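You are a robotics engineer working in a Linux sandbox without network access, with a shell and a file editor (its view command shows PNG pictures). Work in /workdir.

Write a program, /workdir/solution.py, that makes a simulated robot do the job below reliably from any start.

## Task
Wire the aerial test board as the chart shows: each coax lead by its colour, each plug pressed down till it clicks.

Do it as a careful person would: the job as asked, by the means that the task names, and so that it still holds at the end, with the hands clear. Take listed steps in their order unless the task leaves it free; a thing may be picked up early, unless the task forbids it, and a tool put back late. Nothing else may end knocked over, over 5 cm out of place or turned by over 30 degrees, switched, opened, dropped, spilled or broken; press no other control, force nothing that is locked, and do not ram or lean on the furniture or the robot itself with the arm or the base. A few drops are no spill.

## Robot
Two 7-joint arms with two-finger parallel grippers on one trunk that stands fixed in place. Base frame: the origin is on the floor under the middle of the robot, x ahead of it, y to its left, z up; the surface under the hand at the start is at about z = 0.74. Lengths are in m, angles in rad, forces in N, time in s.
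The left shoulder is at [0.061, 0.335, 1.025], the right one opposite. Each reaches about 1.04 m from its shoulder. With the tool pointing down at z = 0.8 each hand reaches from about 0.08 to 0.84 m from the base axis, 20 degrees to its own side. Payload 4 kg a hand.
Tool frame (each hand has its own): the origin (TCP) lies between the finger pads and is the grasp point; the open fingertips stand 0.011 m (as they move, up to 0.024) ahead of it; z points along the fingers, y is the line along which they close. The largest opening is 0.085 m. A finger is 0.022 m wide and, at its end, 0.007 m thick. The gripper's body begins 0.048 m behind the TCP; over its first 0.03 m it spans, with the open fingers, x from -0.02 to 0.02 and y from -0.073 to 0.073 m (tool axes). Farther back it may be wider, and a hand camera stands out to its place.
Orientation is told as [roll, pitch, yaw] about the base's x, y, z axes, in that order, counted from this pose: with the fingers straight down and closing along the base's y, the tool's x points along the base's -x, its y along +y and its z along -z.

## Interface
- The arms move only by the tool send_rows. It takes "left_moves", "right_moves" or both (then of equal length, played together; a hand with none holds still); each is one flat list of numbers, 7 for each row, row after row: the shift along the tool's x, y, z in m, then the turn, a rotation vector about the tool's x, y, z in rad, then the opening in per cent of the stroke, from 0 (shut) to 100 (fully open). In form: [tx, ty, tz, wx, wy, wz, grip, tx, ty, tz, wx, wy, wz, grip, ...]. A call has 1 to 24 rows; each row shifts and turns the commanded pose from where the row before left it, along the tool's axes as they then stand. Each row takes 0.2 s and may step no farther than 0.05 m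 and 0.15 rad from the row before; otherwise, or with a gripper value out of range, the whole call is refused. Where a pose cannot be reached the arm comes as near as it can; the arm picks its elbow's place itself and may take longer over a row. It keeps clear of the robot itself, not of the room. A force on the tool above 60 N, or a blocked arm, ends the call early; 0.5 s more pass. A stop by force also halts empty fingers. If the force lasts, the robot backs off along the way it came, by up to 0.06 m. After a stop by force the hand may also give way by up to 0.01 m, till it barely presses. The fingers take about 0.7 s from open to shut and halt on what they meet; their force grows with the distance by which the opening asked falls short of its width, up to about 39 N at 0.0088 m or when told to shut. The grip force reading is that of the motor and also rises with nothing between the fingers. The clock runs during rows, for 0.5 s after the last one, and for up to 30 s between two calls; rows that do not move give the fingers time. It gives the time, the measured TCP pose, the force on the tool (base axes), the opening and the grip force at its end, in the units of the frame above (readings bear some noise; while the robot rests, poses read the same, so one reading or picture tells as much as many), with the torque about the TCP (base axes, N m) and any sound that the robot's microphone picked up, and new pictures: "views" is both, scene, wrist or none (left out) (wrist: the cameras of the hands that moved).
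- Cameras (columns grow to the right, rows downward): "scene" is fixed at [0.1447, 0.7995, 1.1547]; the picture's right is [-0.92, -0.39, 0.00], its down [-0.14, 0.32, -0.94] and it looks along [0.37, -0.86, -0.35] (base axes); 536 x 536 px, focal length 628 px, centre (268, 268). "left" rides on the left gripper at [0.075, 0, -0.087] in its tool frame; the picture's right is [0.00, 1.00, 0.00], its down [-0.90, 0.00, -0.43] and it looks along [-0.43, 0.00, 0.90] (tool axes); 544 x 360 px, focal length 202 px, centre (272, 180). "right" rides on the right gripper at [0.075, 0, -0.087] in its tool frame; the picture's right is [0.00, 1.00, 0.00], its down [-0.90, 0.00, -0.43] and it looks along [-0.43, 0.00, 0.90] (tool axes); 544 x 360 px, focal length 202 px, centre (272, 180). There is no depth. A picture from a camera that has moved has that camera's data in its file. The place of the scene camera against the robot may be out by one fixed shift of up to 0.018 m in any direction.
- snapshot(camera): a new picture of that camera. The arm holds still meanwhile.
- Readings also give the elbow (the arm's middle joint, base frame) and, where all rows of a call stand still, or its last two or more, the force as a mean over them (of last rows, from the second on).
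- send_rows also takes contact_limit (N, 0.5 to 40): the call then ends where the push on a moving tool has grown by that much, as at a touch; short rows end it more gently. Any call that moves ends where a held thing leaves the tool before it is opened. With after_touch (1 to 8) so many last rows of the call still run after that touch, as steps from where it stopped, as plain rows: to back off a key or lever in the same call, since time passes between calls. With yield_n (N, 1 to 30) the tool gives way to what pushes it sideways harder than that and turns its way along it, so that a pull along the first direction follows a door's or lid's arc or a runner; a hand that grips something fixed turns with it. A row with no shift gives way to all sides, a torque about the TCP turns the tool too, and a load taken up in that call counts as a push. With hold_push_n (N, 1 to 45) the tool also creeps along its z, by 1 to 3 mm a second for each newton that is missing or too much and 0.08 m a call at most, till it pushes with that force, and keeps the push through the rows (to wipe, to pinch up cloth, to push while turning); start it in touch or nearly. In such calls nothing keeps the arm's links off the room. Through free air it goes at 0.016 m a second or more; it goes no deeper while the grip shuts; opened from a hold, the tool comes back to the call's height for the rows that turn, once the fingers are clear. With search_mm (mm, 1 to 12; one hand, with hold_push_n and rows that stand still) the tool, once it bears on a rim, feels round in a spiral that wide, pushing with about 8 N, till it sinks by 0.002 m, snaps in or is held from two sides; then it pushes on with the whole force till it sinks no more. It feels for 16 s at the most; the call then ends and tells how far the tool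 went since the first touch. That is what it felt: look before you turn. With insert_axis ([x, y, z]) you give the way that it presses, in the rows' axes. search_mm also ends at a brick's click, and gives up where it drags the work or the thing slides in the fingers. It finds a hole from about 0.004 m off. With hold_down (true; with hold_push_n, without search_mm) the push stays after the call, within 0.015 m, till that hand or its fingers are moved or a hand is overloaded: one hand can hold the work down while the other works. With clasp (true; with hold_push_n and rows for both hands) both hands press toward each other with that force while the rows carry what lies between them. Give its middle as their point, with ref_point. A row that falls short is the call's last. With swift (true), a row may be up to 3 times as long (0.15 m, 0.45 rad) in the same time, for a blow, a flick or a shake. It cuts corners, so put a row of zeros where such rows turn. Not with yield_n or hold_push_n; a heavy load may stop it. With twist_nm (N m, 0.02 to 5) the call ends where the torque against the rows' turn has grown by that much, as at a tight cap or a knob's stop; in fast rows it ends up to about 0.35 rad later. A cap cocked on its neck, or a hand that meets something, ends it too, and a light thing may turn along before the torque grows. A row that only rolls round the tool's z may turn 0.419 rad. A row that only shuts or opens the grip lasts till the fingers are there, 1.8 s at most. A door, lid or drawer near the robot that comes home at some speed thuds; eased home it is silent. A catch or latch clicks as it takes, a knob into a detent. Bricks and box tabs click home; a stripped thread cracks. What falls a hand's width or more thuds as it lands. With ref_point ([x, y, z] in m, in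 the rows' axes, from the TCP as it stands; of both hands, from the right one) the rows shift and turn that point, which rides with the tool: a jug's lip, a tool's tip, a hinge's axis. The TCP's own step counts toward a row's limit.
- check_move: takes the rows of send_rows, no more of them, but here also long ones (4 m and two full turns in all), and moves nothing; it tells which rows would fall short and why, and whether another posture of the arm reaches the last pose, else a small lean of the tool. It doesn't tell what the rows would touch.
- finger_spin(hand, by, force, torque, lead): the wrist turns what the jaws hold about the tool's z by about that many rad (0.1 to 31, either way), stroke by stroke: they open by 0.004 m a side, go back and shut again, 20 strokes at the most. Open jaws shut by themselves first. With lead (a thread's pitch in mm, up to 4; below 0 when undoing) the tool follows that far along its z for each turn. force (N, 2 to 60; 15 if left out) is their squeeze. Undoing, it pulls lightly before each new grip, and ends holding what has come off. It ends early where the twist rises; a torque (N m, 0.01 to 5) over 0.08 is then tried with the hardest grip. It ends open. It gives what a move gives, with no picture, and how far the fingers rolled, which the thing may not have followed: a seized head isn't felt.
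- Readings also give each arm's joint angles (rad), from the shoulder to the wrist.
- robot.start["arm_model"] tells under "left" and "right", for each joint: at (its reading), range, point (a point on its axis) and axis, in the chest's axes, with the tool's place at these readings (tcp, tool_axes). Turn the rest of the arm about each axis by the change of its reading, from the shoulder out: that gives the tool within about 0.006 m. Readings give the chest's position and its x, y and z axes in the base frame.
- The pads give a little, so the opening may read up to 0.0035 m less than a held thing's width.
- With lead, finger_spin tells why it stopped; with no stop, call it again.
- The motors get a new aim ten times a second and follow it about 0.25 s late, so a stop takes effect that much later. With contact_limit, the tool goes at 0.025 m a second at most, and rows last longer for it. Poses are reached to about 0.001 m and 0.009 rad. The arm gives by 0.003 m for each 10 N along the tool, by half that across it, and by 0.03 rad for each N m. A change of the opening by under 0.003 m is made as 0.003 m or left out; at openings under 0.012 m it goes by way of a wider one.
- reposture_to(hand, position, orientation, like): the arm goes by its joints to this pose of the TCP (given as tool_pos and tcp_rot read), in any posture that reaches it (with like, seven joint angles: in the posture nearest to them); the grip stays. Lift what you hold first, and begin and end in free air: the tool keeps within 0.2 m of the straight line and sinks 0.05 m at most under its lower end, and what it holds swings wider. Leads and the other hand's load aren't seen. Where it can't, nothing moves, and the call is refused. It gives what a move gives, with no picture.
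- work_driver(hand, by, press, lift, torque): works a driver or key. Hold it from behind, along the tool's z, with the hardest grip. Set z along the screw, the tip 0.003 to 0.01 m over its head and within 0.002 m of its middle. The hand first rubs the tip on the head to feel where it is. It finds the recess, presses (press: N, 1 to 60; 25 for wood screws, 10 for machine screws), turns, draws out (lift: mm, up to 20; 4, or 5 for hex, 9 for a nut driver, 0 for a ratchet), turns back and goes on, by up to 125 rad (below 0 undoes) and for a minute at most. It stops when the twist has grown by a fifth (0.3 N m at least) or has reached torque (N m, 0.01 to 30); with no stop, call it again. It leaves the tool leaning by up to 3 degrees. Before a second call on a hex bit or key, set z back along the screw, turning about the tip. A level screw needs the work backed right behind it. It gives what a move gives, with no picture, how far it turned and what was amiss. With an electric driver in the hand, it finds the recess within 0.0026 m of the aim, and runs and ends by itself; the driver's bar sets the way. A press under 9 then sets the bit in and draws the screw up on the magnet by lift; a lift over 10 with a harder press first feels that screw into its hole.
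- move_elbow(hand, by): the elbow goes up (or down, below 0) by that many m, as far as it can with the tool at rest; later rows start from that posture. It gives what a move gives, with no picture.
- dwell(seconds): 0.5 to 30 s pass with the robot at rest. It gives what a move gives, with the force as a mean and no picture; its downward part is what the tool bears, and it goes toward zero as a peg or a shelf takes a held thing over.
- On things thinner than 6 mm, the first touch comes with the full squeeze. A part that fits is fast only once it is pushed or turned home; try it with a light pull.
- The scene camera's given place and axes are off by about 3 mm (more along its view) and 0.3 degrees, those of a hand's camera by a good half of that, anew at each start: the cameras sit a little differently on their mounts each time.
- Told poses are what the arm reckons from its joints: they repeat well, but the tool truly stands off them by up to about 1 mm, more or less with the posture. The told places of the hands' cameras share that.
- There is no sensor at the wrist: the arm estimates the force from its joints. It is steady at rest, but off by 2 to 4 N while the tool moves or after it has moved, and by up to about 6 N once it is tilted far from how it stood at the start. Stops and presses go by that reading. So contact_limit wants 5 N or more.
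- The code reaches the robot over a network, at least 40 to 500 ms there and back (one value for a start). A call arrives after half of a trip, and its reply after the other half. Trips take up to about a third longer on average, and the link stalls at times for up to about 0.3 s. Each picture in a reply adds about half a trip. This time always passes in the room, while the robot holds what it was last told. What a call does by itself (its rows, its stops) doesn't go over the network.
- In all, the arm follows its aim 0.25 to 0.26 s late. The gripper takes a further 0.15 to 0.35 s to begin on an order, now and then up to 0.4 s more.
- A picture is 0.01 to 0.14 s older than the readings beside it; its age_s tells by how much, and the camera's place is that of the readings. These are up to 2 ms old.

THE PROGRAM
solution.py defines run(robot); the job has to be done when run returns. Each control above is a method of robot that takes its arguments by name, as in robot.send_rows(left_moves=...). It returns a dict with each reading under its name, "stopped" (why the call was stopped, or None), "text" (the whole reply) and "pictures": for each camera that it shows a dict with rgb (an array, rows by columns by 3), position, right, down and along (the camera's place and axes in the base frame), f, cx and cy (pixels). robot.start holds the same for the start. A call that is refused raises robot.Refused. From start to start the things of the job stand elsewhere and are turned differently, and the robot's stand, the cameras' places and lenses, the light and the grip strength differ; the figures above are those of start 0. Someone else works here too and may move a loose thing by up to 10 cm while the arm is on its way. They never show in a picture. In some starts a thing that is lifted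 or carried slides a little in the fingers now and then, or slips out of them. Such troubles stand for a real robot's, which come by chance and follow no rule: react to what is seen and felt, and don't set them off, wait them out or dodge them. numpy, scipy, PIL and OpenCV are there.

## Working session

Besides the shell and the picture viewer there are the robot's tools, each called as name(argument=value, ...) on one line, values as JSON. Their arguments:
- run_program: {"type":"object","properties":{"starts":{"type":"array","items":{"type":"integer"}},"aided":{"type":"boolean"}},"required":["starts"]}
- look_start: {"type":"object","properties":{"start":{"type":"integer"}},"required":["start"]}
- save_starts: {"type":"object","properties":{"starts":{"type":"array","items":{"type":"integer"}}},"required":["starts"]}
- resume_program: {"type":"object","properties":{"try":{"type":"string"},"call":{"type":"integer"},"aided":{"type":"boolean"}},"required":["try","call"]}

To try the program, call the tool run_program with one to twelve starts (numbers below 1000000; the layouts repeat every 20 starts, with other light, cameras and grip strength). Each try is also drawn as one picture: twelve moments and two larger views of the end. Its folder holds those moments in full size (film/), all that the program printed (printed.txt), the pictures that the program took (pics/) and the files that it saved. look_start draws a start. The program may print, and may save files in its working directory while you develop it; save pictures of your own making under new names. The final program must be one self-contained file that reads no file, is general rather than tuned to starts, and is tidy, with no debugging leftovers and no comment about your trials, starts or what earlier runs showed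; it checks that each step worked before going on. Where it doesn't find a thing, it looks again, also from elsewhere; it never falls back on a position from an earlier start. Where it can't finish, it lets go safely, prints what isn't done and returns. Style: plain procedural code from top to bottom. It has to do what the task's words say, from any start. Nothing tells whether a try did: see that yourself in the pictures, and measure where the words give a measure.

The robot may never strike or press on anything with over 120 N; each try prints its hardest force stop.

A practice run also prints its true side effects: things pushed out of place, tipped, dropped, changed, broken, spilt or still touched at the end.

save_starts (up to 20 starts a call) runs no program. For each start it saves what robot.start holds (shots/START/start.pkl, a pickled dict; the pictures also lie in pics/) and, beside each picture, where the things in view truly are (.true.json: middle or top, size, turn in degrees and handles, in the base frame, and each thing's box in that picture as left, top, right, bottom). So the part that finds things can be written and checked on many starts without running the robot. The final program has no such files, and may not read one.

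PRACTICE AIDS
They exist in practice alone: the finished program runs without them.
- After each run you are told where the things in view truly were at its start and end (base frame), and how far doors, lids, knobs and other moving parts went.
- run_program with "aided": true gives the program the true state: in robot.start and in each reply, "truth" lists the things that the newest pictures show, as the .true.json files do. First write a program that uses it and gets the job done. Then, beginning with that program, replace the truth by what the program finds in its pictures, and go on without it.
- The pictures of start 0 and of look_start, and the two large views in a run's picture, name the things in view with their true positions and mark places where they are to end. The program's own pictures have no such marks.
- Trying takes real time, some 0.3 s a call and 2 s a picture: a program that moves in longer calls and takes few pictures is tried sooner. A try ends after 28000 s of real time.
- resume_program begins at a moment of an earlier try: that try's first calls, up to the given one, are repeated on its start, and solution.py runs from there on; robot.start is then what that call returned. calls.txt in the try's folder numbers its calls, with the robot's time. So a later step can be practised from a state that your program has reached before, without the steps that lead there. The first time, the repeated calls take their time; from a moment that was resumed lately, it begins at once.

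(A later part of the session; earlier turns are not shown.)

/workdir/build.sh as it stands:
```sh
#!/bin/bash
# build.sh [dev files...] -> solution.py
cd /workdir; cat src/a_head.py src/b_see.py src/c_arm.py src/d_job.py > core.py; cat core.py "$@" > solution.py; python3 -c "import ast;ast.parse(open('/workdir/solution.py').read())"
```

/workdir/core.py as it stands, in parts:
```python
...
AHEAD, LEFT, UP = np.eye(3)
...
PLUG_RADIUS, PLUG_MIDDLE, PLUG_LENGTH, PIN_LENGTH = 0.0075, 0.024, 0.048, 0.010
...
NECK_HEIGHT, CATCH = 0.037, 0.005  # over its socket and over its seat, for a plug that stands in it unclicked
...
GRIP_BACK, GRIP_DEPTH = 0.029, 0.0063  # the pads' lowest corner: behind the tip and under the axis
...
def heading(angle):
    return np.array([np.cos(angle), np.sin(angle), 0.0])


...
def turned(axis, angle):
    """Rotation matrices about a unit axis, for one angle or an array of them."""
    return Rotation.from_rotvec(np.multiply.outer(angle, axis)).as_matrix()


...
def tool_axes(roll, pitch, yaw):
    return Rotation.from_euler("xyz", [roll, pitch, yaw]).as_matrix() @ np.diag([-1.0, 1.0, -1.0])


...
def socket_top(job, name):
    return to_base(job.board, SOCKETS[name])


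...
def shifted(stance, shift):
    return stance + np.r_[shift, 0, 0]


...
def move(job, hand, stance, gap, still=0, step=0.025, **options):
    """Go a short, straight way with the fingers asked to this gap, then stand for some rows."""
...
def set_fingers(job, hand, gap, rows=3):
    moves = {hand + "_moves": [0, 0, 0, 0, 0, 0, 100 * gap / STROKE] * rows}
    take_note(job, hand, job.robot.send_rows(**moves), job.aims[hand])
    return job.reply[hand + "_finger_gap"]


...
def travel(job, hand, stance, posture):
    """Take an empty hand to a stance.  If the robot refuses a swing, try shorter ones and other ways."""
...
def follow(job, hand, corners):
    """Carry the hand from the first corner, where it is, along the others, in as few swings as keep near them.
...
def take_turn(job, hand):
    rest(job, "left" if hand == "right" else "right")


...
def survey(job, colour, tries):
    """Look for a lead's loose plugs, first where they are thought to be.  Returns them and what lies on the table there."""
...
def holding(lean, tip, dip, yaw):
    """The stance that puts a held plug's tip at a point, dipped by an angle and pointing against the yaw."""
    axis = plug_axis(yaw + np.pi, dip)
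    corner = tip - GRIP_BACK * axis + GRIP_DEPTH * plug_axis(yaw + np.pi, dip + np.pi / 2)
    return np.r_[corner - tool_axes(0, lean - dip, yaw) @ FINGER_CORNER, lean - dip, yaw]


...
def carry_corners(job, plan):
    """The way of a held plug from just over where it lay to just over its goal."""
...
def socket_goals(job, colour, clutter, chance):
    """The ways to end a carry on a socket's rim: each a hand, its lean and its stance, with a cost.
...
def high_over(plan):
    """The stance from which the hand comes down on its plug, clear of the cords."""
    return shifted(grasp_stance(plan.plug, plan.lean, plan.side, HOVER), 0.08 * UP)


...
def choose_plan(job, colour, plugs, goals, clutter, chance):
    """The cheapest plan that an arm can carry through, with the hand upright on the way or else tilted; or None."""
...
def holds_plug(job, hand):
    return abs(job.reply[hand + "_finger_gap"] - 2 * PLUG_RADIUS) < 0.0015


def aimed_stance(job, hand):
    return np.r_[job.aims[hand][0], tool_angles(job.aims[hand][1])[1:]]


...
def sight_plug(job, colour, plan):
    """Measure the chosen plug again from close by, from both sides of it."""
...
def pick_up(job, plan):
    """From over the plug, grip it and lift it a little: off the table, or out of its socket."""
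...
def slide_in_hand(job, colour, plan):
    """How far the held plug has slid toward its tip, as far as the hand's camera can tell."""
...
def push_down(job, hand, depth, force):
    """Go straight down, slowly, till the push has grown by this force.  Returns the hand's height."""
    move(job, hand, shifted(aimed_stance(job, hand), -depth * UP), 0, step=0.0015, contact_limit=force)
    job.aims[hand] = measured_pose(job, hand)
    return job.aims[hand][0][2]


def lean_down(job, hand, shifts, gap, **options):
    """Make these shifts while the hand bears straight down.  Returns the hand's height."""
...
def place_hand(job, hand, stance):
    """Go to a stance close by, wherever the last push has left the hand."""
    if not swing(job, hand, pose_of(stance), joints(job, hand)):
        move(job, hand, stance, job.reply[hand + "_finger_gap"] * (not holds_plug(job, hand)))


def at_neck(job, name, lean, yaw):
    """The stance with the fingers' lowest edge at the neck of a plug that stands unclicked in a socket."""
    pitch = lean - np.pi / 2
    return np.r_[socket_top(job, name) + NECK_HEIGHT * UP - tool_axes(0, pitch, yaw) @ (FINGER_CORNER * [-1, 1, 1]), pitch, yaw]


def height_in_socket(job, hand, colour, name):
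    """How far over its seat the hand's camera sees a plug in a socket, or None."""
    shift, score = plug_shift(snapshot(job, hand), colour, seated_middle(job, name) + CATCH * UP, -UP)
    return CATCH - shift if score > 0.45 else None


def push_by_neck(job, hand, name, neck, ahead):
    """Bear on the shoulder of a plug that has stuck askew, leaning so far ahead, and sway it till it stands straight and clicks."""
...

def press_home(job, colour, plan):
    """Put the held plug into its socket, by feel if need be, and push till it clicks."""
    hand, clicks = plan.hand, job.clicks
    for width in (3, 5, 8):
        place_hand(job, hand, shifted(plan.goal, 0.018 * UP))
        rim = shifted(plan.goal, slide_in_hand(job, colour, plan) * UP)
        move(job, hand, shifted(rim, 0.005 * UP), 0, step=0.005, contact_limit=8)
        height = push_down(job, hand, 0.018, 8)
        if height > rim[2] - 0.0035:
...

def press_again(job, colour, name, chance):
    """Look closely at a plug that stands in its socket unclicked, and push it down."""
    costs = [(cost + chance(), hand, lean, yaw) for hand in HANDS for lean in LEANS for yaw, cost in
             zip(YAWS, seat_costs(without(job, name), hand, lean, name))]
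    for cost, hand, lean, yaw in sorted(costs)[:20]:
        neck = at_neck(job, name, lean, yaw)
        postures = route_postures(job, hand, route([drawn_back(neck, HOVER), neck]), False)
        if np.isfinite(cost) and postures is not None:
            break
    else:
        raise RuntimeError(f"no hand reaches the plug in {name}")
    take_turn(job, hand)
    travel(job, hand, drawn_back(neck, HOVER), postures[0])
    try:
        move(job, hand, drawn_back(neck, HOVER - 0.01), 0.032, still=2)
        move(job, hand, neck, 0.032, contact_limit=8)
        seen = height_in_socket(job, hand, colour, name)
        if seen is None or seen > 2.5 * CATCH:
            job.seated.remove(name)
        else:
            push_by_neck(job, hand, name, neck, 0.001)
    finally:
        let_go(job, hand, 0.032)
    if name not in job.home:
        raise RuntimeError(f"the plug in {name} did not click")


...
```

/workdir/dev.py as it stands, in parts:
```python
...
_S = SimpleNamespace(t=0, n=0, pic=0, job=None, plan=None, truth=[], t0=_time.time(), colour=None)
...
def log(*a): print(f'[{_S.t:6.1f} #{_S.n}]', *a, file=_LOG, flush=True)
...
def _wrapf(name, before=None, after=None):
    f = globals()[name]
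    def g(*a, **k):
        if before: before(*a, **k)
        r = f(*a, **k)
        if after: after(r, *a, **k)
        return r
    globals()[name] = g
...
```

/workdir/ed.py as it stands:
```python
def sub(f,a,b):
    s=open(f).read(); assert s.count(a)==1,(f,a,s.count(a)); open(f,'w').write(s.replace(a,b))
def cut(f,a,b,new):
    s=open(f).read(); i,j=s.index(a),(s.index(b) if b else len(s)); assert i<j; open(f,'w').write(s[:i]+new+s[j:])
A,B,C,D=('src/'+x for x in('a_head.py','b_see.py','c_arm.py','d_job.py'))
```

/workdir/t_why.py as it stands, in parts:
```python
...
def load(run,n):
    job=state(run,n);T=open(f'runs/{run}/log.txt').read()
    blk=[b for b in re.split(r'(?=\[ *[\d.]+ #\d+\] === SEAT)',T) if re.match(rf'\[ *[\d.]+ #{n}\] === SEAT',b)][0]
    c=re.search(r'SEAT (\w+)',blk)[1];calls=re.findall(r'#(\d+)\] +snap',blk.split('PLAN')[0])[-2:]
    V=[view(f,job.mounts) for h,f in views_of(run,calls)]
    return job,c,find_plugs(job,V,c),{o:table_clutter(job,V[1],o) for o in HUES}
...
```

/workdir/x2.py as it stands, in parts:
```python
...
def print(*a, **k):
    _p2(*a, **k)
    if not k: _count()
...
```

```bash
cd /workdir && cat > t_ins2.py <<'E'
import pickle,glob,sys,numpy as np,re
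rows=[]
for f in sorted(glob.glob('runs/030*/recs.pkl')):
    for R in pickle.load(open(f,'rb')):
        S=R['steps']
        for i,(k,t) in enumerate(S):
            if k=='shift' and t and S[i+1][1] and t['mid'][2]<8.5 and abs(t['mid'][0])<6:
                first=not any(a=='push' for a,_ in S[:i]);n=S[i+1][1]
                rows.append((first,R['bias']*1000,t['hand'][0],t['mid'][0],t['mid'][1],n['click']>0,n['hand'][0]-t['hand'][0],n['hand'][2]-t['hand'][2]))
r=np.array(rows,float);F=r[r[:,0]>0]
for b in(0,-1.5,-3):
    k=F[:,1]==b;print('bias',b,'n',k.sum(),'hand %.1f±%.1f mid %.1f±%.1f'%(F[k,2].mean(),F[k,2].std(),F[k,3].mean(),F[k,3].std()),'fail',(F[k,5]==0).sum(),'dx %.1f dz %.1f'%(F[k,6].mean(),F[k,7].mean()))
for lo in np.arange(-4,5):
    k=(r[:,3]>=lo)&(r[:,3]<lo+1);print('mid',lo,k.sum(),'fail',(r[k,5]==0).sum(),'first-only',(k&(r[:,0]>0)).sum(),(k&(r[:,0]>0)&(r[:,5]==0)).sum())
# drift by yaw in real runs
A=lambda s:np.array(s.replace(',',' ').split(),float);D={}
for f in sorted(glob.glob('runs/02[69]*/log.txt')):
    L=[l for l in open(f) if ' send ' in l or 'SLIDE' in l or 'PRESSED' in l or 'FEEL_' in l]
    for i,l in enumerate(L):
        if 'SLIDE' in l and i+4<len(L) and 'PRESSED' in L[i+4]:
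            a,b=[re.search(r'send (\w) \[(.*?)\] \[(.*?)\]',x) for x in L[i+2:i+4]];y=np.radians(A(a[3])[2]);d=(A(b[2])-A(a[2]))*1000
            D.setdefault((a[1],int(round(np.degrees(y)/45)*45)),[]).append((d[0]*np.cos(y)+d[1]*np.sin(y),-d[0]*np.sin(y)+d[1]*np.cos(y),d[2]))
for k in sorted(D): print(k,len(D[k]),np.mean(D[k],0).round(1),np.std(D[k],0).round(1))
E
python3 t_ins2.py; python3 - <<'E'
import pickle,numpy as np
R=pickle.load(open('/workdir/runs/030_start12/recs.pkl','rb'))
for i in (19,20):
    for k,t in R[i]['steps']: print(i,k,t['mid'].round(1),t['hand'].round(1),t['F'].round(1),round(np.degrees(np.arccos(-t['axis'][2]))))
E
```

```text
bias 0 n 34 hand -0.0±1.4 mid 0.6±1.1 fail 6 dx 0.4 dz -5.9
bias -1.5 n 37 hand 0.4±1.5 mid 0.7±1.2 fail 2 dx -0.4 dz -7.1
bias -3 n 28 hand -0.5±1.0 mid 0.4±0.9 fail 0 dx -0.2 dz -7.7
mid -4 0 fail 0 first-only 0 0
mid -3 1 fail 1 first-only 0 0
mid -2 10 fail 1 first-only 9 0
mid -1 17 fail 1 first-only 16 1
mid 0 45 fail 3 first-only 42 2
mid 1 34 fail 9 first-only 24 2
mid 2 7 fail 2 first-only 7 2
mid 3 6 fail 6 first-only 1 1
mid 4 0 fail 0 first-only 0 0
('l', -135) 7 [-0.5  0.  -5.7] [0.4 0.2 0.3]
('l', -90) 3 [ 0.2  0.5 -6.9] [0.8 0.2 1.6]
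('l', -45) 1 [-0.  -0.1 -6.7] [0. 0. 0.]
('l', 0) 40 [ 0.5 -0.2 -6.8] [0.6 0.3 2.1]
('l', 45) 18 [ 0.5 -0.1 -7.6] [0.4 0.2 3.1]
('l', 90) 1 [ 0.1  0.1 -6.5] [0. 0. 0.]
('r', -90) 2 [-0.1  0.  -7.5] [0.2 0.  2.6]
('r', -45) 40 [ 0.1  0.  -6. ] [0.3 0.2 1. ]
('r', 0) 10 [ 0.5  0.2 -6.2] [0.4 0.3 0.8]
('r', 45) 2 [ 0.5  0.3 -6.2] [0.2 0.1 0. ]
('r', 135) 4 [ 0.1 -0.1 -5.7] [0.3 0.1 0.3]
19 touch [ 2.5 -1.2 10. ] [ 0.4 -0.2 -0.2] [ 2.4 -2.   1. ] 1
19 search [-1.8  0.2  6. ] [-4.3  0.5 -6.8] [ 2.3 -0.1 -0.2] 5
19 shift [ 0.4 -0.5  6. ] [-1.8  0.3 -5.8] [-1.7  0.3  2.1] 1
19 push [ 3.2 -0.5  5. ] [  1.6   0.3 -15.8] [ 2.9 -0.4  0.4] 8
19 shift [ 3.2 -0.5  5. ] [  1.5   0.3 -15.5] [ 8.8  1.7 -1. ] 7
19 push [ 1.8 -0.5  4. ] [  0.9   0.2 -16.5] [ 3.1 -0.7  0.3] 6
19 shift [ 3.2 -0.5  4. ] [  1.5   0.3 -15.8] [ 0.6 -1.7 -0.1] 7
19 push [ 3.2 -0.5  4. ] [  1.4   0.3 -16. ] [ 0.5 -0.2 -1.3] 7
19 shift [ 1.8 -0.5  5. ] [  0.8  -0.  -15.4] [ 9.6  2.7 -2.7] 4
19 push [ 1.8 -0.5  3. ] [  0.2   0.2 -17.6] [ 1.6  0.4 -0.4] 3
19 shift [ 1.8 -0.5  3. ] [  0.7   0.3 -17. ] [-4.8 -1.6  0.5] 4
19 push [ 1.8 -0.5  3. ] [  0.3   0.3 -17.4] [ 1.2 -0.6 -1. ] 3
20 touch [2.5 0.2 6. ] [ 0.1  0.5 -4.4] [ 2.5 -1.4  0.2] 5
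20 shift [2.5 0.2 6. ] [ 0.   0.4 -4.4] [ 4.4 -0.7 -0.5] 5
20 push [2.5 0.2 4. ] [  0.5   0.2 -17.2] [ 1.4 -3.8 21.6] 6
20 shift [ 1.8 -0.5  4. ] [  0.    0.1 -16.7] [ 9.3 -0.4 -0.9] 3
20 push [1.1 0.2 4. ] [ -0.6   0.4 -17.6] [ 3.1 -1.8  0.2] 2
20 shift [ 1.8 -0.5  4. ] [ -0.1   0.5 -17.1] [ 0.4 -0.2 -1.2] 4
20 push [ 1.8 -0.5  4. ] [ -0.1   0.5 -17.2] [-0.8  0.1 -0.8] 3
20 shift [ 0.4 -0.5  4. ] [ -1.1   0.3 -17.1] [ 9.   2.6 -3.4] 0
20 push [ 0.4 -0.5  4. ] [ -1.5   0.2 -17.5] [ 1.3 -0.4 -0.9] 1
20 shift [1.1 0.2 4. ] [ -0.3  -0.  -16.9] [-5.9 -3.2  0.2] 2
20 push [1.1 0.2 4. ] [ -0.2   0.1 -17.3] [ 0.6 -1.6 -1. ] 2
```

```bash
cd /workdir && python3 - <<'E'
import pickle,glob,numpy as np
rows=[]
for f in sorted(glob.glob('runs/030*/recs.pkl')):
    for R in pickle.load(open(f,'rb')):
        h=R['hover'];t=R['steps'][0][1]
        if h and t:
            tilt=np.degrees(np.arccos(-h['axis'][2]));S=[x for k,x in R['steps'] if k=='search']
            went=(S[0]['hand']-t['hand']) if S and S[0] else np.zeros(3)
            rows.append((tilt,*h['mid'][:2],*h['hand'][:2],t['mid'][2]>8,*went,R['slide']*1000,h['mid'][2]-28))
r=np.array(rows,float)
for lo,hi in((0,2.5),(2.5,4.5),(4.5,12)):
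    k=(r[:,0]>=lo)&(r[:,0]<hi);print('tilt',lo,hi,k.sum(),'blocked',r[k,5].sum())
    print('  in ',' '.join('%.0f,%.0f'%tuple(x) for x in r[k&(r[:,5]==0)][:,1:3]))
    print('  out',' '.join('%.0f,%.0f>%.0f,%.0f,%.0f'%tuple(x) for x in r[k&(r[:,5]==1)][:,[1,2,6,7,8]]))
E
cat > t_sl.py <<'E'
import glob,re,sys,numpy as np
from core import tool_axes
A=lambda s:np.array(s.replace(',',' ').split(),float)
rows=[]
for f in sorted(g for a in sys.argv[1:] for g in glob.glob(f'runs/{a}*/log.txt')):
    T=open(f).read()
    for b in re.split(r'(?=\[ *[\d.]+ #\d+\] === SEAT)',T)[1:]:
        if 'SLIDE' not in b or 'AGAIN' in b: continue
        m=re.findall(r'PLAN (\w)\w+ (.*?) tilt.*?lean (\S+) gyaw \S+ yaw (\S+) gap \S+ land (\w)?',b)[-1];y=np.radians(float(m[3]));R=np.array([[np.cos(y),np.sin(y)],[-np.sin(y),np.cos(y)]])
        pre,post=b.split('SLIDE')[:2];i=re.search(r'INHAND off \[(.*?)\] dip (\S+)',post);j=re.search(r'INHAND off \[(.*?)\] dip (\S+) want (\S+)',pre);d=re.search(r'first touch: \[(.*?)\]',post)
        if not(i and j): continue
        ax=tool_axes(0,np.radians(float(m[2])-90),0);o=ax@A(i[1]);o0=ax@A(j[1])
        rows.append((float(post.split()[0]),o[0],o[2],90-float(i[2]),o0[0],o0[2],float(j[2])-float(j[3]),bool(d),*((R@A(d[1])[:2]*1000) if d else (0,0)),m[4]=='N'))
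r=np.array(rows,float);np.set_printoptions(precision=1,suppress=True)
print(len(r),'slide,ox,oz,tilt,ox0,oz0,dip0,F');print(r.mean(0)[:8],r.std(0)[:8])
for s in(0,1):
    k=r[:,10]==s;print('second' if s else 'first',k.sum(),r[k].mean(0)[:7],r[k].std(0)[:7],'F',r[k,7].sum())
print(r[r[:,7]>0][:,[0,1,2,3,4,6,8,9,10]])
E
python3 t_sl.py 026 029
```

```text
tilt 0 2.5 49 blocked 15.0
  in  0,0 1,-0 -2,0 0,0 0,0 -0,1 -1,-0 0,0 -1,-0 0,0 0,0 -1,0 0,0 0,0 0,0 0,0 -0,-0 0,-0 0,-0 0,-0 2,-0 1,-1 0,-0 1,-1 0,-0 2,-0 2,-1 -1,-0 1,-0 1,-0 1,-0 -1,0 1,0 0,-0
  out -0,1>2,1,-6 0,0>0,-1,-6 1,-0>-6,1,-7 0,0>1,0,-6 1,-0>-1,0,-8 0,0>-2,1,-7 -1,-0>1,1,-6 2,0>0,1,-6 2,0>-2,1,-6 2,-0>-4,1,-6 2,0>-5,1,-7 1,-1>-1,0,-6 2,0>-2,-1,-6 2,0>-2,0,-5 2,0>-2,-0,-6
tilt 2.5 4.5 30 blocked 16.0
  in  -1,-0 1,-0 2,-1 0,0 0,0 1,-1 0,-0 0,-0 1,-1 3,-0 1,-1 2,-0 0,-0 2,0
  out -1,-0>2,2,-5 -1,-0>4,0,-4 0,0>-0,-1,-7 -1,0>2,-1,-6 2,0>-4,0,-5 1,0>-2,1,-5 1,0>-3,2,-5 0,0>-0,-0,-7 -1,0>3,-1,-5 3,-0>-4,0,-6 0,-0>2,-0,-6 2,0>-4,0,-6 1,0>-1,-0,-6 2,0>-2,0,-5 -1,0>1,1,-5 0,-0>0,1,-5
tilt 4.5 12 22 blocked 15.0
  in  0,0 -0,-0 0,-0 1,-1 1,-0 3,-1 1,0
  out -1,-0>-9,-2,-1 -1,-0>2,2,-4 -0,-0>3,-0,-5 2,0>-1,2,-5 -2,-0>5,0,-4 1,0>-2,-0,-6 0,-0>-0,-1,-5 0,-0>3,0,-6 1,-0>1,2,-7 0,0>1,2,-4 -0,1>2,-2,-5 -1,-0>4,-1,-4 1,0>-1,-0,-6 1,0>3,-2,-6 1,0>-2,1,-5
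175 slide,ox,oz,tilt,ox0,oz0,dip0,F
[-0.2  0.2  0.7  1.9  0.2  0.8  1.1  0.3] [1.2 1.  1.  1.4 0.8 1.  1.8 0.5]
first 87 [-0.2  0.1  0.8  1.6  0.   0.9  0. ] [1.  0.9 0.8 1.5 0.5 0.8 0.4] F 22.0
second 88 [-0.2  0.3  0.7  2.2  0.5  0.7  2.2] [1.4 1.  1.1 1.3 0.9 1.1 1.9] F 31.0
[[  0.    2.1   0.4   3.   -0.8   0.   -2.5  -0.2   0. ]
 [ -0.5   1.    1.1   2.    1.7   3.    0.9   0.5   1. ]
 [  0.5   1.1   1.1   4.    0.3   4.   -1.7  -2.1   1. ]
 [ -1.5   0.8   1.2   3.    0.7   3.   -0.4  -0.1   1. ]
 [  1.    0.9   0.4   2.    1.2   2.    0.5   0.1   1. ]
 [  0.5   0.2   0.6   4.    0.2   3.   -0.9  -0.7   1. ]
 [  0.5   1.    0.6   5.   -0.4  -1.    3.2   0.3   0. ]
 [  0.5  -0.    0.1   1.    0.4   0.   -0.2  -0.4   0. ]
 [ -0.5   1.1   0.5   1.    0.5   2.   -1.6   0.3   1. ]
 [ -0.5   1.9   0.4   1.    2.3   0.   -2.1   1.1   0. ]
 [ -1.5   0.4  -0.1   1.    0.2   2.   -2.8  -1.    1. ]
 [ -0.5   0.6   0.9   8.    0.4   0.    2.3   0.6   0. ]
 [ -0.5   0.8   1.3   2.    1.1   2.   -1.    0.5   1. ]
 [  0.5   0.8   0.6   4.    0.1  -1.    0.8   1.2   0. ]
 [  0.5   1.8   0.2   2.    0.8   0.    0.6   0.6   0. ]
 [ -3.   -0.6   0.5   2.   -0.8   3.   -1.1   0.    1. ]
 [  0.   -1.3  -0.    1.   -0.8   0.    2.    0.3   0. ]
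 [ -2.   -0.1   0.4   2.    0.9   2.    1.3  -1.1   1. ]
 [ -1.5   1.    2.1   2.   -0.6   2.    0.    3.2   1. ]
 [ -1.5   0.3   3.    1.   -0.2   0.   -1.7   3.    0. ]
 [ -1.    1.3   1.2   1.    1.4   1.   -4.1   2.3   1. ]
 [ -2.   -0.8   2.2   4.   -0.4   4.   -0.6   2.5   1. ]
 [  1.5   1.1  -0.4   3.    0.4   0.   -3.6  -0.3   0. ]
 [ -1.5  -2.6   1.8   9.    0.3   0.   -2.1  -0.3   0. ]
 [  0.   -0.4   0.8   3.   -0.8   0.   -0.6   0.3   0. ]
 [  0.5   0.2   0.7   3.    0.3   2.  -12.4   2.5   1. ]
 [  0.5   2.3   0.6   4.    2.3   4.   -5.2   0.3   1. ]
 [ -1.   -0.9   0.2   1.    0.3   0.    3.1  -1.    0. ]
 [ -2.5  -0.1   1.    2.    1.3   2.    1.9  -1.    1. ]
 [ -1.5   0.   -0.4   1.    1.1   2.    1.7  -0.1   1. ]
 [ -2.   -0.7   0.1   1.    0.3   1.    2.3  -0.1   1. ]
 [  0.5   1.2   1.7   3.    1.9   4.    1.3  -0.3   1. ]
 [ -2.   -1.1   0.2   2.   -0.2  -1.   -2.6   0.8   1. ]
 [ -1.5   1.8   2.3   2.    2.3   2.   -3.4   0.2   1. ]
 [  0.    2.2   1.5   3.    0.5   5.   -3.4  -1.6   1. ]
 [ -1.    0.2   0.9   5.   -0.    6.    0.5  -1.6   1. ]
 [ -2.5  -0.5   1.6   1.   -0.2   0.    1.5   0.1   0. ]
 [ -1.    0.3   1.8   3.   -0.6   3.    1.3  -0.    1. ]
 [  0.   -0.4   0.7   1.   -0.3   0.    1.3   0.9   0. ]
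 [ -2.   -0.3   1.6   1.   -0.3   0.    4.   -0.4   0. ]
 [ -3.5   0.1   1.6   1.   -0.    1.   -2.3  -1.8   1. ]
 [ -1.   -0.4   2.1   1.   -1.1   0.    2.5  -1.    0. ]
 [  0.   -0.3  -0.7   5.    0.8   0.    1.1  -0.4   0. ]
 [ -2.   -1.5   0.9   2.   -0.6   2.    2.4   0.3   1. ]
 [  1.5   2.   -0.7   1.    0.6   0.    0.3  -0.4   0. ]
 [ -1.    0.2   1.    2.    1.5   2.   -2.4   0.7   1. ]
 [ -1.   -4.6   0.2   6.    0.7   0.    4.6  -1.5   0. ]
 [  1.   -0.4  -1.1   3.    0.4   3.    2.6  -0.2   1. ]
 [  0.   -0.8   1.3   1.    0.1   0.   -1.2   1.4   0. ]
 [  0.5  -0.7   0.1   2.   -0.4   3.    1.7  -0.2   1. ]
 [ -3.5  -0.4   1.8   2.    0.6   2.    1.5  -0.8   1. ]
 [ -0.5   1.3   1.1   2.    0.6   2.   -2.9   0.2   1. ]
 [  1.    0.6   1.9   1.   -0.5   0.   -1.    2.3   0. ]]
```

```bash
cd /workdir && for d in runs/026* runs/029*; do g=$(grep -o "gap 0.01[45][0-9]* G [0-9.]*" $d/log.txt | awk '{print $4}' | sort -n | awk '{a[NR]=$1} END{print a[int(NR/2)]}'); echo "${d:5} G=$g $(python3 pp.py ${d:5} | grep -o ' OK[-0-9]*\| UNCL' | tr -d '\n' | sed 's/OK//g')"; done
```

```text
026_start13 G=43.8  -1 23 -1 -1 -1 -2 -2
026_start16 G=34.8  -2 -3 -3 -2 -2 -4 -1 -2 -0 -2 -2 28
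026_start2 G=35.8  -3 -0 -1 -0 -1 -2 -1 -0 -1 -1
026_start6 G=41.8  -0 -1 -0 -2 UNCL -1 -0 2 -0 -3
026_start8 G=44.8  -2 24 21 -3 -2 -1 -0 -2 -0 -3
026_start9 G=40.8  -1 -2 -1 5 -1 -2 -1 -1 -1 -2
029_start23 G=21.8  -2 -2 -2 -2 -7 -7 -0 -5 -0 -2
029_start24 G=23.7  -7 -3 -5 24 -2 -3 -2 -2 UNCL -6 -0
029_start25 G=33.8  UNCL -2 1 -2 -1 -1 -2 -2 -0 -0
029_start27 G=40.8  -2 -2 -1 -1 -1 -3 -0 -2 -0 -1
029_start30 G=44.8  -1 -2 -0 -1 -1 -0 0
029_start31 G=34.8  -2 21 -2 -4 -0 -7 -2 -8 -7 28 -2 28 -10 -4
029_start32 G=43.8  -1 -1 -0 -0 0 -4 -1 -3 -0 -2
029_start34 G=44.8  -2 -1 -0 -2 -1 -0 -2 UNCL 0 -1 -0 -2 -2 1 -2
029_start35 G=33.8  24 -9 -4 -6 -10 -10 -8 -6 -7 -7
029_start37 G=44.8  -1 -3 -1 0 23 UNCL 25 -2 0 0 -0 26
029_start38 G=40.8  -2 -1 -2 22 -2 -2 23 -1 -1 -0
029_start39 G=32.8  -2 -4 -2 -9 -2 -2 -4 -2 0 -2
```

```bash
cd /workdir && python3 - <<'E'
from ed import *
cut(D,"def press_home","def press_again",'''def push_by_barrel(job, hand, stance):
    """Push a held plug that has entered its socket.  The arm gives way forward under the push, so the hand leans back."""
    clicks = job.clicks
    for ahead in PUSH_OFFSETS:
        height = job.aims[hand][0][2]
        if job.clicks == clicks and height > stance[2] - 0.014:
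            place_hand(job, hand, np.r_[(stance[:3] + ahead * heading(stance[4]))[:2], height, stance[3:]])
            push_down(job, hand, height - stance[2] + 0.028, 25)


def press_home(job, colour, plan):
    """Put the held plug into its socket, by feel if need be, and push till it clicks."""
    hand, clicks = plan.hand, job.clicks
    for width in (3, 5, 8):
        place_hand(job, hand, shifted(plan.goal, 0.018 * UP))
        rim = shifted(plan.goal, slide_in_hand(job, colour, plan) * UP)
        move(job, hand, shifted(rim, 0.005 * UP), 0, step=0.005, contact_limit=8)
        if push_down(job, hand, 0.018, 8) > rim[2] - 0.0035:
            lean_down(job, hand, np.zeros((5, 3)), 0, hold_push_n=9, search_mm=width)
        found = job.aims[hand][0] - rim[:3]
        if found[2] < -0.002 and np.linalg.norm(found[:2]) < 0.008 and job.clicks == clicks:
            push_by_barrel(job, hand, shifted(rim, found * [0.4, 0.4, 0]))
            if job.clicks == clicks and found[2] < -0.0035 and np.linalg.norm(found[:2]) < 0.0035:
                if (height_in_socket(job, hand, colour, plan.socket) or 0) < CATCH + 0.003:
                    break
        if job.clicks > clicks:
            break
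        move(job, hand, shifted(aimed_stance(job, hand), 0.02 * UP), 0, step=0.008)
    else:
        raise RuntimeError("the plug did not go into its socket")
    job.seated.add(plan.socket)
    job.bends[plan.socket] = plan.goal[4] + plan.bend
    if job.clicks > clicks:
        job.home.add(plan.socket)
    else:
        ahead = np.clip((job.aims[hand][0] - plan.goal[:3]) @ heading(plan.goal[4]) + 0.0015, -0.004, 0.005)
        set_fingers(job, hand, 0.023, 5)
        push_by_neck(job, hand, plan.socket, at_neck(job, plan.socket, plan.lean, plan.goal[4]), ahead)


''')
sub(A,"SWAYS = ","PUSH_OFFSETS = (-0.003, -0.006, 0.001)  # ahead of the hand\nSWAYS = ")
E
cat > x8.py <<'E'
def wire_board(job):
    global PUSH_OFFSETS
    dice = np.random.default_rng(int(job.board[0] * 1e6))
    for colour in (('yellow', 'red') if dice.random() < .5 else ('purple', 'blue')):
        _S.colour = colour
        plugs, clutter = survey(job, colour, 4)
        plan = plugs and choose_plan(job, colour, plugs, socket_goals(job, colour, clutter, lambda: 0), clutter, lambda: 0)
        if plan: break
    hand, name = plan.hand, plan.socket
    take_turn(job, hand); travel(job, hand, high_over(plan), plan.posture)
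    sight_plug(job, colour, plan); corners = carry_corners(job, plan); pick_up(job, plan); follow(job, hand, corners)
    yaw = plan.goal[4]; goal = plan.goal.copy(); Y = turned(UP, yaw); h = heading(yaw)
    _wrapf('push_down', after=lambda r, job, hand, d, f: f > 20 and log('PUSH %.1f' % ((r - goal[2]) * 1000)))
    for trial in range(36):
        if not holds_plug(job, hand): log('LOST'); break
        b = dice.choice([-0.002, -0.0035, -0.005]); PUSH_OFFSETS = (b, b - 0.003, b + 0.004); job.seated.clear(); job.home.clear()
        log('TRIAL', b)
        try: press_home(job, colour, plan)
        except RuntimeError as e: log('FAIL', e); break
        set_fingers(job, hand, 0.026, 5)
        if name not in job.home: log('FAIL neck'); break
        tilt = np.radians(dice.uniform(-5, 5))
        st = holding(plan.lean, socket_top(job, name) - PIN_LENGTH * UP, np.pi / 2 - tilt, yaw); st[:3] += (GRIP_BACK * -np.sin(tilt) + dice.uniform(-0.002, 0.002)) * h
        place_hand(job, hand, st); set_fingers(job, hand, 0, 6)
        move(job, hand, shifted(st, 0.028 * UP), 0, step=0.006)
    raise SystemExit
E
./build.sh dev.py x8.py
```

```text
(no output)
```

run_program(starts=[35,23,39,31,37,34], aided=true)

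```text
start 35: the program ran to its end; ended at 645 s after 284 calls; force stops 0; side effects: none; picture: runs/031_start35/film.png
truly, at the start (base frame, m): yellow coax lead middle [0.387, 0.226, 0.743]; yellow coax plug middle [0.295, 0.268, 0.747], turned -102.0 degrees; yellow coax plug middle [0.285, 0.225, 0.747], turned -102.0 degrees; green coax lead middle [0.512, 0.206, 0.743]; green coax plug middle [0.411, 0.23, 0.747], turned -89.0 degrees; green coax plug middle [0.415, 0.165, 0.747], turned -79.0 degrees; red coax lead middle [0.446, 0.417, 0.743]; red coax plug middle [0.344, 0.428, 0.747], turned -84.0 degrees; red coax plug middle [0.349, 0.385, 0.747], turned -84.0 degrees; blue coax lead middle [0.507, -0.463, 0.743]; blue coax plug middle [0.429, -0.397, 0.747], turned -118.0 degrees; blue coax plug middle [0.409, -0.436, 0.747], turned -118.0 degrees; purple coax lead middle [0.528, -0.322, 0.743]; purple coax plug middle [0.432, -0.29, 0.747], turned -96.0 degrees; purple coax plug middle [0.427, -0.334, 0.747], turned -96.0 degrees; wiring chart middle [0.719, -0.115, 0.873], turned -87.0 degrees
truly, at the end (base frame, m): yellow coax lead middle [0.576, 0.173, 0.757]; yellow coax plug middle [0.503, 0.272, 0.751], turned -129.0 degrees; yellow coax plug middle [0.48, 0.121, 0.8], turned -80.0 degrees; green coax lead middle [0.47, 0.239, 0.743]; green coax plug middle [0.364, 0.244, 0.748], turned -78.0 degrees; green coax plug middle [0.39, 0.169, 0.748], turned -60.0 degrees; red coax lead middle [0.446, 0.417, 0.743]; red coax plug middle [0.344, 0.428, 0.747], turned -84.0 degrees; red coax plug middle [0.349, 0.385, 0.747], turned -84.0 degrees; blue coax lead middle [0.507, -0.463, 0.743]; blue coax plug middle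 [0.429, -0.397, 0.747], turned -118.0 degrees; blue coax plug middle [0.409, -0.436, 0.747], turned -118.0 degrees; purple coax lead middle [0.528, -0.322, 0.743]; purple coax plug middle [0.432, -0.29, 0.747], turned -96.0 degrees; purple coax plug middle [0.427, -0.334, 0.747], turned -96.0 degrees; wiring chart middle [0.719, -0.115, 0.873], turned -87.0 degrees

start 23: the program ran to its end; ended at 200 s after 92 calls; force stops 0; side effects: rig yellow lead b is still touched; picture: runs/031_start23/film.png
truly, at the start (base frame, m): yellow coax lead middle [0.445, 0.36, 0.743]; yellow coax plug middle [0.343, 0.365, 0.747], turned -81.0 degrees; yellow coax plug middle [0.35, 0.322, 0.747], turned -81.0 degrees; green coax lead middle [0.539, 0.278, 0.743]; green coax plug middle [0.44, 0.256, 0.747], turned -65.0 degrees; green coax plug middle [0.459, 0.216, 0.747], turned -65.0 degrees; red coax lead middle [0.623, 0.415, 0.743]; red coax plug middle [0.525, 0.444, 0.747], turned -94.0 degrees; red coax plug middle [0.522, 0.401, 0.747], turned -94.0 degrees; blue coax lead middle [0.397, -0.302, 0.743]; blue coax plug middle [0.313, -0.24, 0.747], turned -106.0 degrees; blue coax plug middle [0.302, -0.283, 0.747], turned -106.0 degrees; purple coax lead middle [0.58, -0.327, 0.743]; purple coax plug middle [0.493, -0.274, 0.747], turned -109.0 degrees; purple coax plug middle [0.479, -0.316, 0.747], turned -109.0 degrees; wiring chart middle [0.784, 0.045, 0.873], turned -86.0 degrees
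truly, at the end (base frame, m): yellow coax lead middle [0.605, 0.158, 0.85]; yellow coax plug middle [0.552, 0.249, 0.755], turned -146.0 degrees; yellow coax plug middle [0.551, 0.096, 0.851], turned -47.0 degrees; green coax lead middle [0.541, 0.275, 0.743]; green coax plug middle [0.441, 0.252, 0.748], turned -65.0 degrees; green coax plug middle [0.459, 0.216, 0.748], turned -67.0 degrees; red coax lead middle [0.623, 0.415, 0.743]; red coax plug middle [0.525, 0.444, 0.747], turned -94.0 degrees; red coax plug middle [0.522, 0.401, 0.747], turned -94.0 degrees; blue coax lead middle [0.397, -0.302, 0.743]; blue coax plug middle [0.313, -0.24, 0.747], turned -106.0 degrees; blue coax plug middle [0.302, -0.283, 0.747], turned -106.0 degrees; purple coax lead middle [0.58, -0.327, 0.743]; purple coax plug middle [0.493, -0.274, 0.747], turned -109.0 degrees; purple coax plug middle [0.479, -0.316, 0.747], turned -109.0 degrees; wiring chart middle [0.784, 0.045, 0.873], turned -86.0 degrees

start 39: the program ran to its end; ended at 928 s after 454 calls; force stops 0; side effects: rig purple lead a is still touched; picture: runs/031_start39/film.png
truly, at the start (base frame, m): yellow coax lead middle [0.583, 0.358, 0.743]; yellow coax plug middle [0.482, 0.359, 0.747], turned -78.0 degrees; yellow coax plug middle [0.491, 0.316, 0.747], turned -78.0 degrees; green coax lead middle [0.443, 0.233, 0.743]; green coax plug middle [0.352, 0.275, 0.747], turned -106.0 degrees; green coax plug middle [0.339, 0.233, 0.747], turned -106.0 degrees; red coax lead middle [0.418, 0.411, 0.743]; red coax plug middle [0.317, 0.424, 0.747], turned -85.0 degrees; red coax plug middle [0.321, 0.38, 0.747], turned -85.0 degrees; blue coax lead middle [0.586, -0.266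, 0.743]; blue coax plug middle [0.493, -0.307, 0.747], turned -54.0 degrees; blue coax plug middle [0.519, -0.342, 0.747], turned -54.0 degrees; purple coax lead middle [0.47, -0.236, 0.743]; purple coax plug middle [0.372, -0.209, 0.747], turned -93.0 degrees; purple coax plug middle [0.369, -0.252, 0.747], turned -93.0 degrees; wiring chart middle [0.743, -0.074, 0.873], turned -89.0 degrees
truly, at the end (base frame, m): yellow coax lead middle [0.583, 0.358, 0.743]; yellow coax plug middle [0.482, 0.359, 0.747], turned -78.0 degrees; yellow coax plug middle [0.491, 0.316, 0.747], turned -78.0 degrees; green coax lead middle [0.443, 0.233, 0.743]; green coax plug middle [0.352, 0.275, 0.747], turned -106.0 degrees; green coax plug middle [0.339, 0.233, 0.747], turned -106.0 degrees; red coax lead middle [0.418, 0.411, 0.743]; red coax plug middle [0.317, 0.424, 0.747], turned -85.0 degrees; red coax plug middle [0.321, 0.38, 0.747], turned -85.0 degrees; blue coax lead middle [0.587, -0.266, 0.743]; blue coax plug middle [0.497, -0.311, 0.748], turned -50.0 degrees; blue coax plug middle [0.519, -0.342, 0.748], turned -54.0 degrees; purple coax lead middle [0.48, -0.189, 0.848]; purple coax plug middle [0.419, -0.136, 0.821], turned -123.0 degrees; purple coax plug middle [0.411, -0.226, 0.757], turned -54.0 degrees; wiring chart middle [0.743, -0.074, 0.873], turned -89.0 degrees

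start 31: the program ran to its end; ended at 629 s after 289 calls; force stops 0; side effects: none; picture: runs/031_start31/film.png
truly, at the start (base frame, m): yellow coax lead middle [0.414, 0.275, 0.749]; yellow coax plug middle [0.323, 0.317, 0.747], turned -102.0 degrees; yellow coax plug middle [0.313, 0.274, 0.747], turned -102.0 degrees; green coax lead middle [0.558, 0.351, 0.743]; green coax plug middle [0.456, 0.353, 0.747], turned -79.0 degrees; green coax plug middle [0.465, 0.31, 0.747], turned -79.0 degrees; red coax lead middle [0.459, 0.419, 0.743]; red coax plug middle [0.357, 0.426, 0.747], turned -81.0 degrees; red coax plug middle [0.364, 0.382, 0.747], turned -81.0 degrees; blue coax lead middle [0.419, -0.232, 0.744]; blue coax plug middle [0.327, -0.21, 0.747], turned -90.0 degrees; blue coax plug middle [0.327, -0.254, 0.747], turned -90.0 degrees; purple coax lead middle [0.586, -0.252, 0.743]; purple coax plug middle [0.507, -0.188, 0.747], turned -117.0 degrees; purple coax plug middle [0.488, -0.227, 0.747], turned -117.0 degrees; wiring chart middle [0.757, 0.171, 0.873], turned -85.0 degrees
truly, at the end (base frame, m): yellow coax lead middle [0.601, 0.292, 0.775]; yellow coax plug middle [0.532, 0.379, 0.751], turned -137.0 degrees; yellow coax plug middle [0.53, 0.211, 0.8], turned -17.0 degrees; green coax lead middle [0.558, 0.351, 0.743]; green coax plug middle [0.456, 0.353, 0.748], turned -79.0 degrees; green coax plug middle [0.465, 0.31, 0.747], turned -79.0 degrees; red coax lead middle [0.46, 0.408, 0.743]; red coax plug middle [0.36, 0.426, 0.748], turned -87.0 degrees; red coax plug middle [0.361, 0.382, 0.748], turned -87.0 degrees; blue coax lead middle [0.419, -0.232, 0.744]; blue coax plug middle [0.327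, -0.21, 0.747], turned -90.0 degrees; blue coax plug middle [0.327, -0.254, 0.747], turned -90.0 degrees; purple coax lead middle [0.586, -0.252, 0.743]; purple coax plug middle [0.507, -0.188, 0.747], turned -117.0 degrees; purple coax plug middle [0.488, -0.227, 0.747], turned -117.0 degrees; wiring chart middle [0.757, 0.171, 0.873], turned -85.0 degrees

start 37: the program ran to its end; ended at 423 s after 180 calls; force stops 0; side effects: none; picture: runs/031_start37/film.png
truly, at the start (base frame, m): yellow coax lead middle [0.533, 0.3, 0.743]; yellow coax plug middle [0.434, 0.279, 0.747], turned -65.0 degrees; yellow coax plug middle [0.452, 0.239, 0.747], turned -65.0 degrees; green coax lead middle [0.519, 0.135, 0.743]; green coax plug middle [0.435, 0.188, 0.747], turned -116.0 degrees; green coax plug middle [0.415, 0.148, 0.747], turned -116.0 degrees; red coax lead middle [0.398, 0.305, 0.743]; red coax plug middle [0.299, 0.278, 0.747], turned -61.0 degrees; red coax plug middle [0.32, 0.239, 0.747], turned -62.0 degrees; blue coax lead middle [0.491, -0.415, 0.743]; blue coax plug middle [0.388, -0.416, 0.747], turned -71.0 degrees; blue coax plug middle [0.402, -0.457, 0.747], turned -72.0 degrees; purple coax lead middle [0.573, -0.358, 0.743]; purple coax plug middle [0.474, -0.336, 0.747], turned -90.0 degrees; purple coax plug middle [0.474, -0.38, 0.747], turned -90.0 degrees; wiring chart middle [0.782, -0.067, 0.873], turned -81.0 degrees
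truly, at the end (base frame, m): yellow coax lead middle [0.639, 0.06, 0.792]; yellow coax plug middle [0.578, 0.15, 0.751], turned -128.0 degrees; yellow coax plug middle [0.53, 0.041, 0.802], turned -97.0 degrees; green coax lead middle [0.519, 0.135, 0.743]; green coax plug middle [0.435, 0.188, 0.747], turned -116.0 degrees; green coax plug middle [0.415, 0.148, 0.747], turned -116.0 degrees; red coax lead middle [0.398, 0.305, 0.743]; red coax plug middle [0.299, 0.278, 0.747], turned -61.0 degrees; red coax plug middle [0.32, 0.239, 0.747], turned -62.0 degrees; blue coax lead middle [0.491, -0.415, 0.743]; blue coax plug middle [0.388, -0.416, 0.747], turned -71.0 degrees; blue coax plug middle [0.402, -0.457, 0.747], turned -72.0 degrees; purple coax lead middle [0.573, -0.358, 0.743]; purple coax plug middle [0.474, -0.336, 0.747], turned -90.0 degrees; purple coax plug middle [0.474, -0.38, 0.747], turned -90.0 degrees; wiring chart middle [0.782, -0.067, 0.873], turned -81.0 degrees

start 34: the program ran to its end; ended at 898 s after 432 calls; force stops 0; side effects: rig yellow lead b is still touched; picture: runs/031_start34/film.png
truly, at the start (base frame, m): yellow coax lead middle [0.547, 0.369, 0.743]; yellow coax plug middle [0.443, 0.367, 0.747], turned -63.0 degrees; yellow coax plug middle [0.462, 0.328, 0.747], turned -63.0 degrees; green coax lead middle [0.579, 0.247, 0.743]; green coax plug middle [0.482, 0.28, 0.747], turned -96.0 degrees; green coax plug middle [0.478, 0.237, 0.747], turned -96.0 degrees; red coax lead middle [0.63, 0.407, 0.743]; red coax plug middle [0.546, 0.466, 0.747], turned -112.0 degrees; red coax plug middle [0.529, 0.425, 0.747], turned -112.0 degrees; blue coax lead middle [0.618, -0.332, 0.743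]; blue coax plug middle [0.526, -0.288, 0.747], turned -103.0 degrees; blue coax plug middle [0.516, -0.331, 0.747], turned -103.0 degrees; purple coax lead middle [0.484, -0.223, 0.743]; purple coax plug middle [0.384, -0.245, 0.747], turned -65.0 degrees; purple coax plug middle [0.402, -0.285, 0.747], turned -65.0 degrees; wiring chart middle [0.817, -0.066, 0.873], turned -108.0 degrees
truly, at the end (base frame, m): yellow coax lead middle [0.682, 0.152, 0.843]; yellow coax plug middle [0.661, 0.242, 0.753], turned -157.0 degrees; yellow coax plug middle [0.6, 0.145, 0.84], turned -68.0 degrees; green coax lead middle [0.579, 0.243, 0.743]; green coax plug middle [0.484, 0.28, 0.748], turned -98.0 degrees; green coax plug middle [0.477, 0.237, 0.748], turned -97.0 degrees; red coax lead middle [0.629, 0.402, 0.743]; red coax plug middle [0.546, 0.465, 0.748], turned -113.0 degrees; red coax plug middle [0.531, 0.424, 0.748], turned -116.0 degrees; blue coax lead middle [0.618, -0.332, 0.743]; blue coax plug middle [0.526, -0.288, 0.747], turned -103.0 degrees; blue coax plug middle [0.516, -0.331, 0.747], turned -103.0 degrees; purple coax lead middle [0.484, -0.223, 0.743]; purple coax plug middle [0.384, -0.245, 0.747], turned -65.0 degrees; purple coax plug middle [0.402, -0.285, 0.747], turned -65.0 degrees; wiring chart middle [0.817, -0.066, 0.873], turned -108.0 degrees
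```

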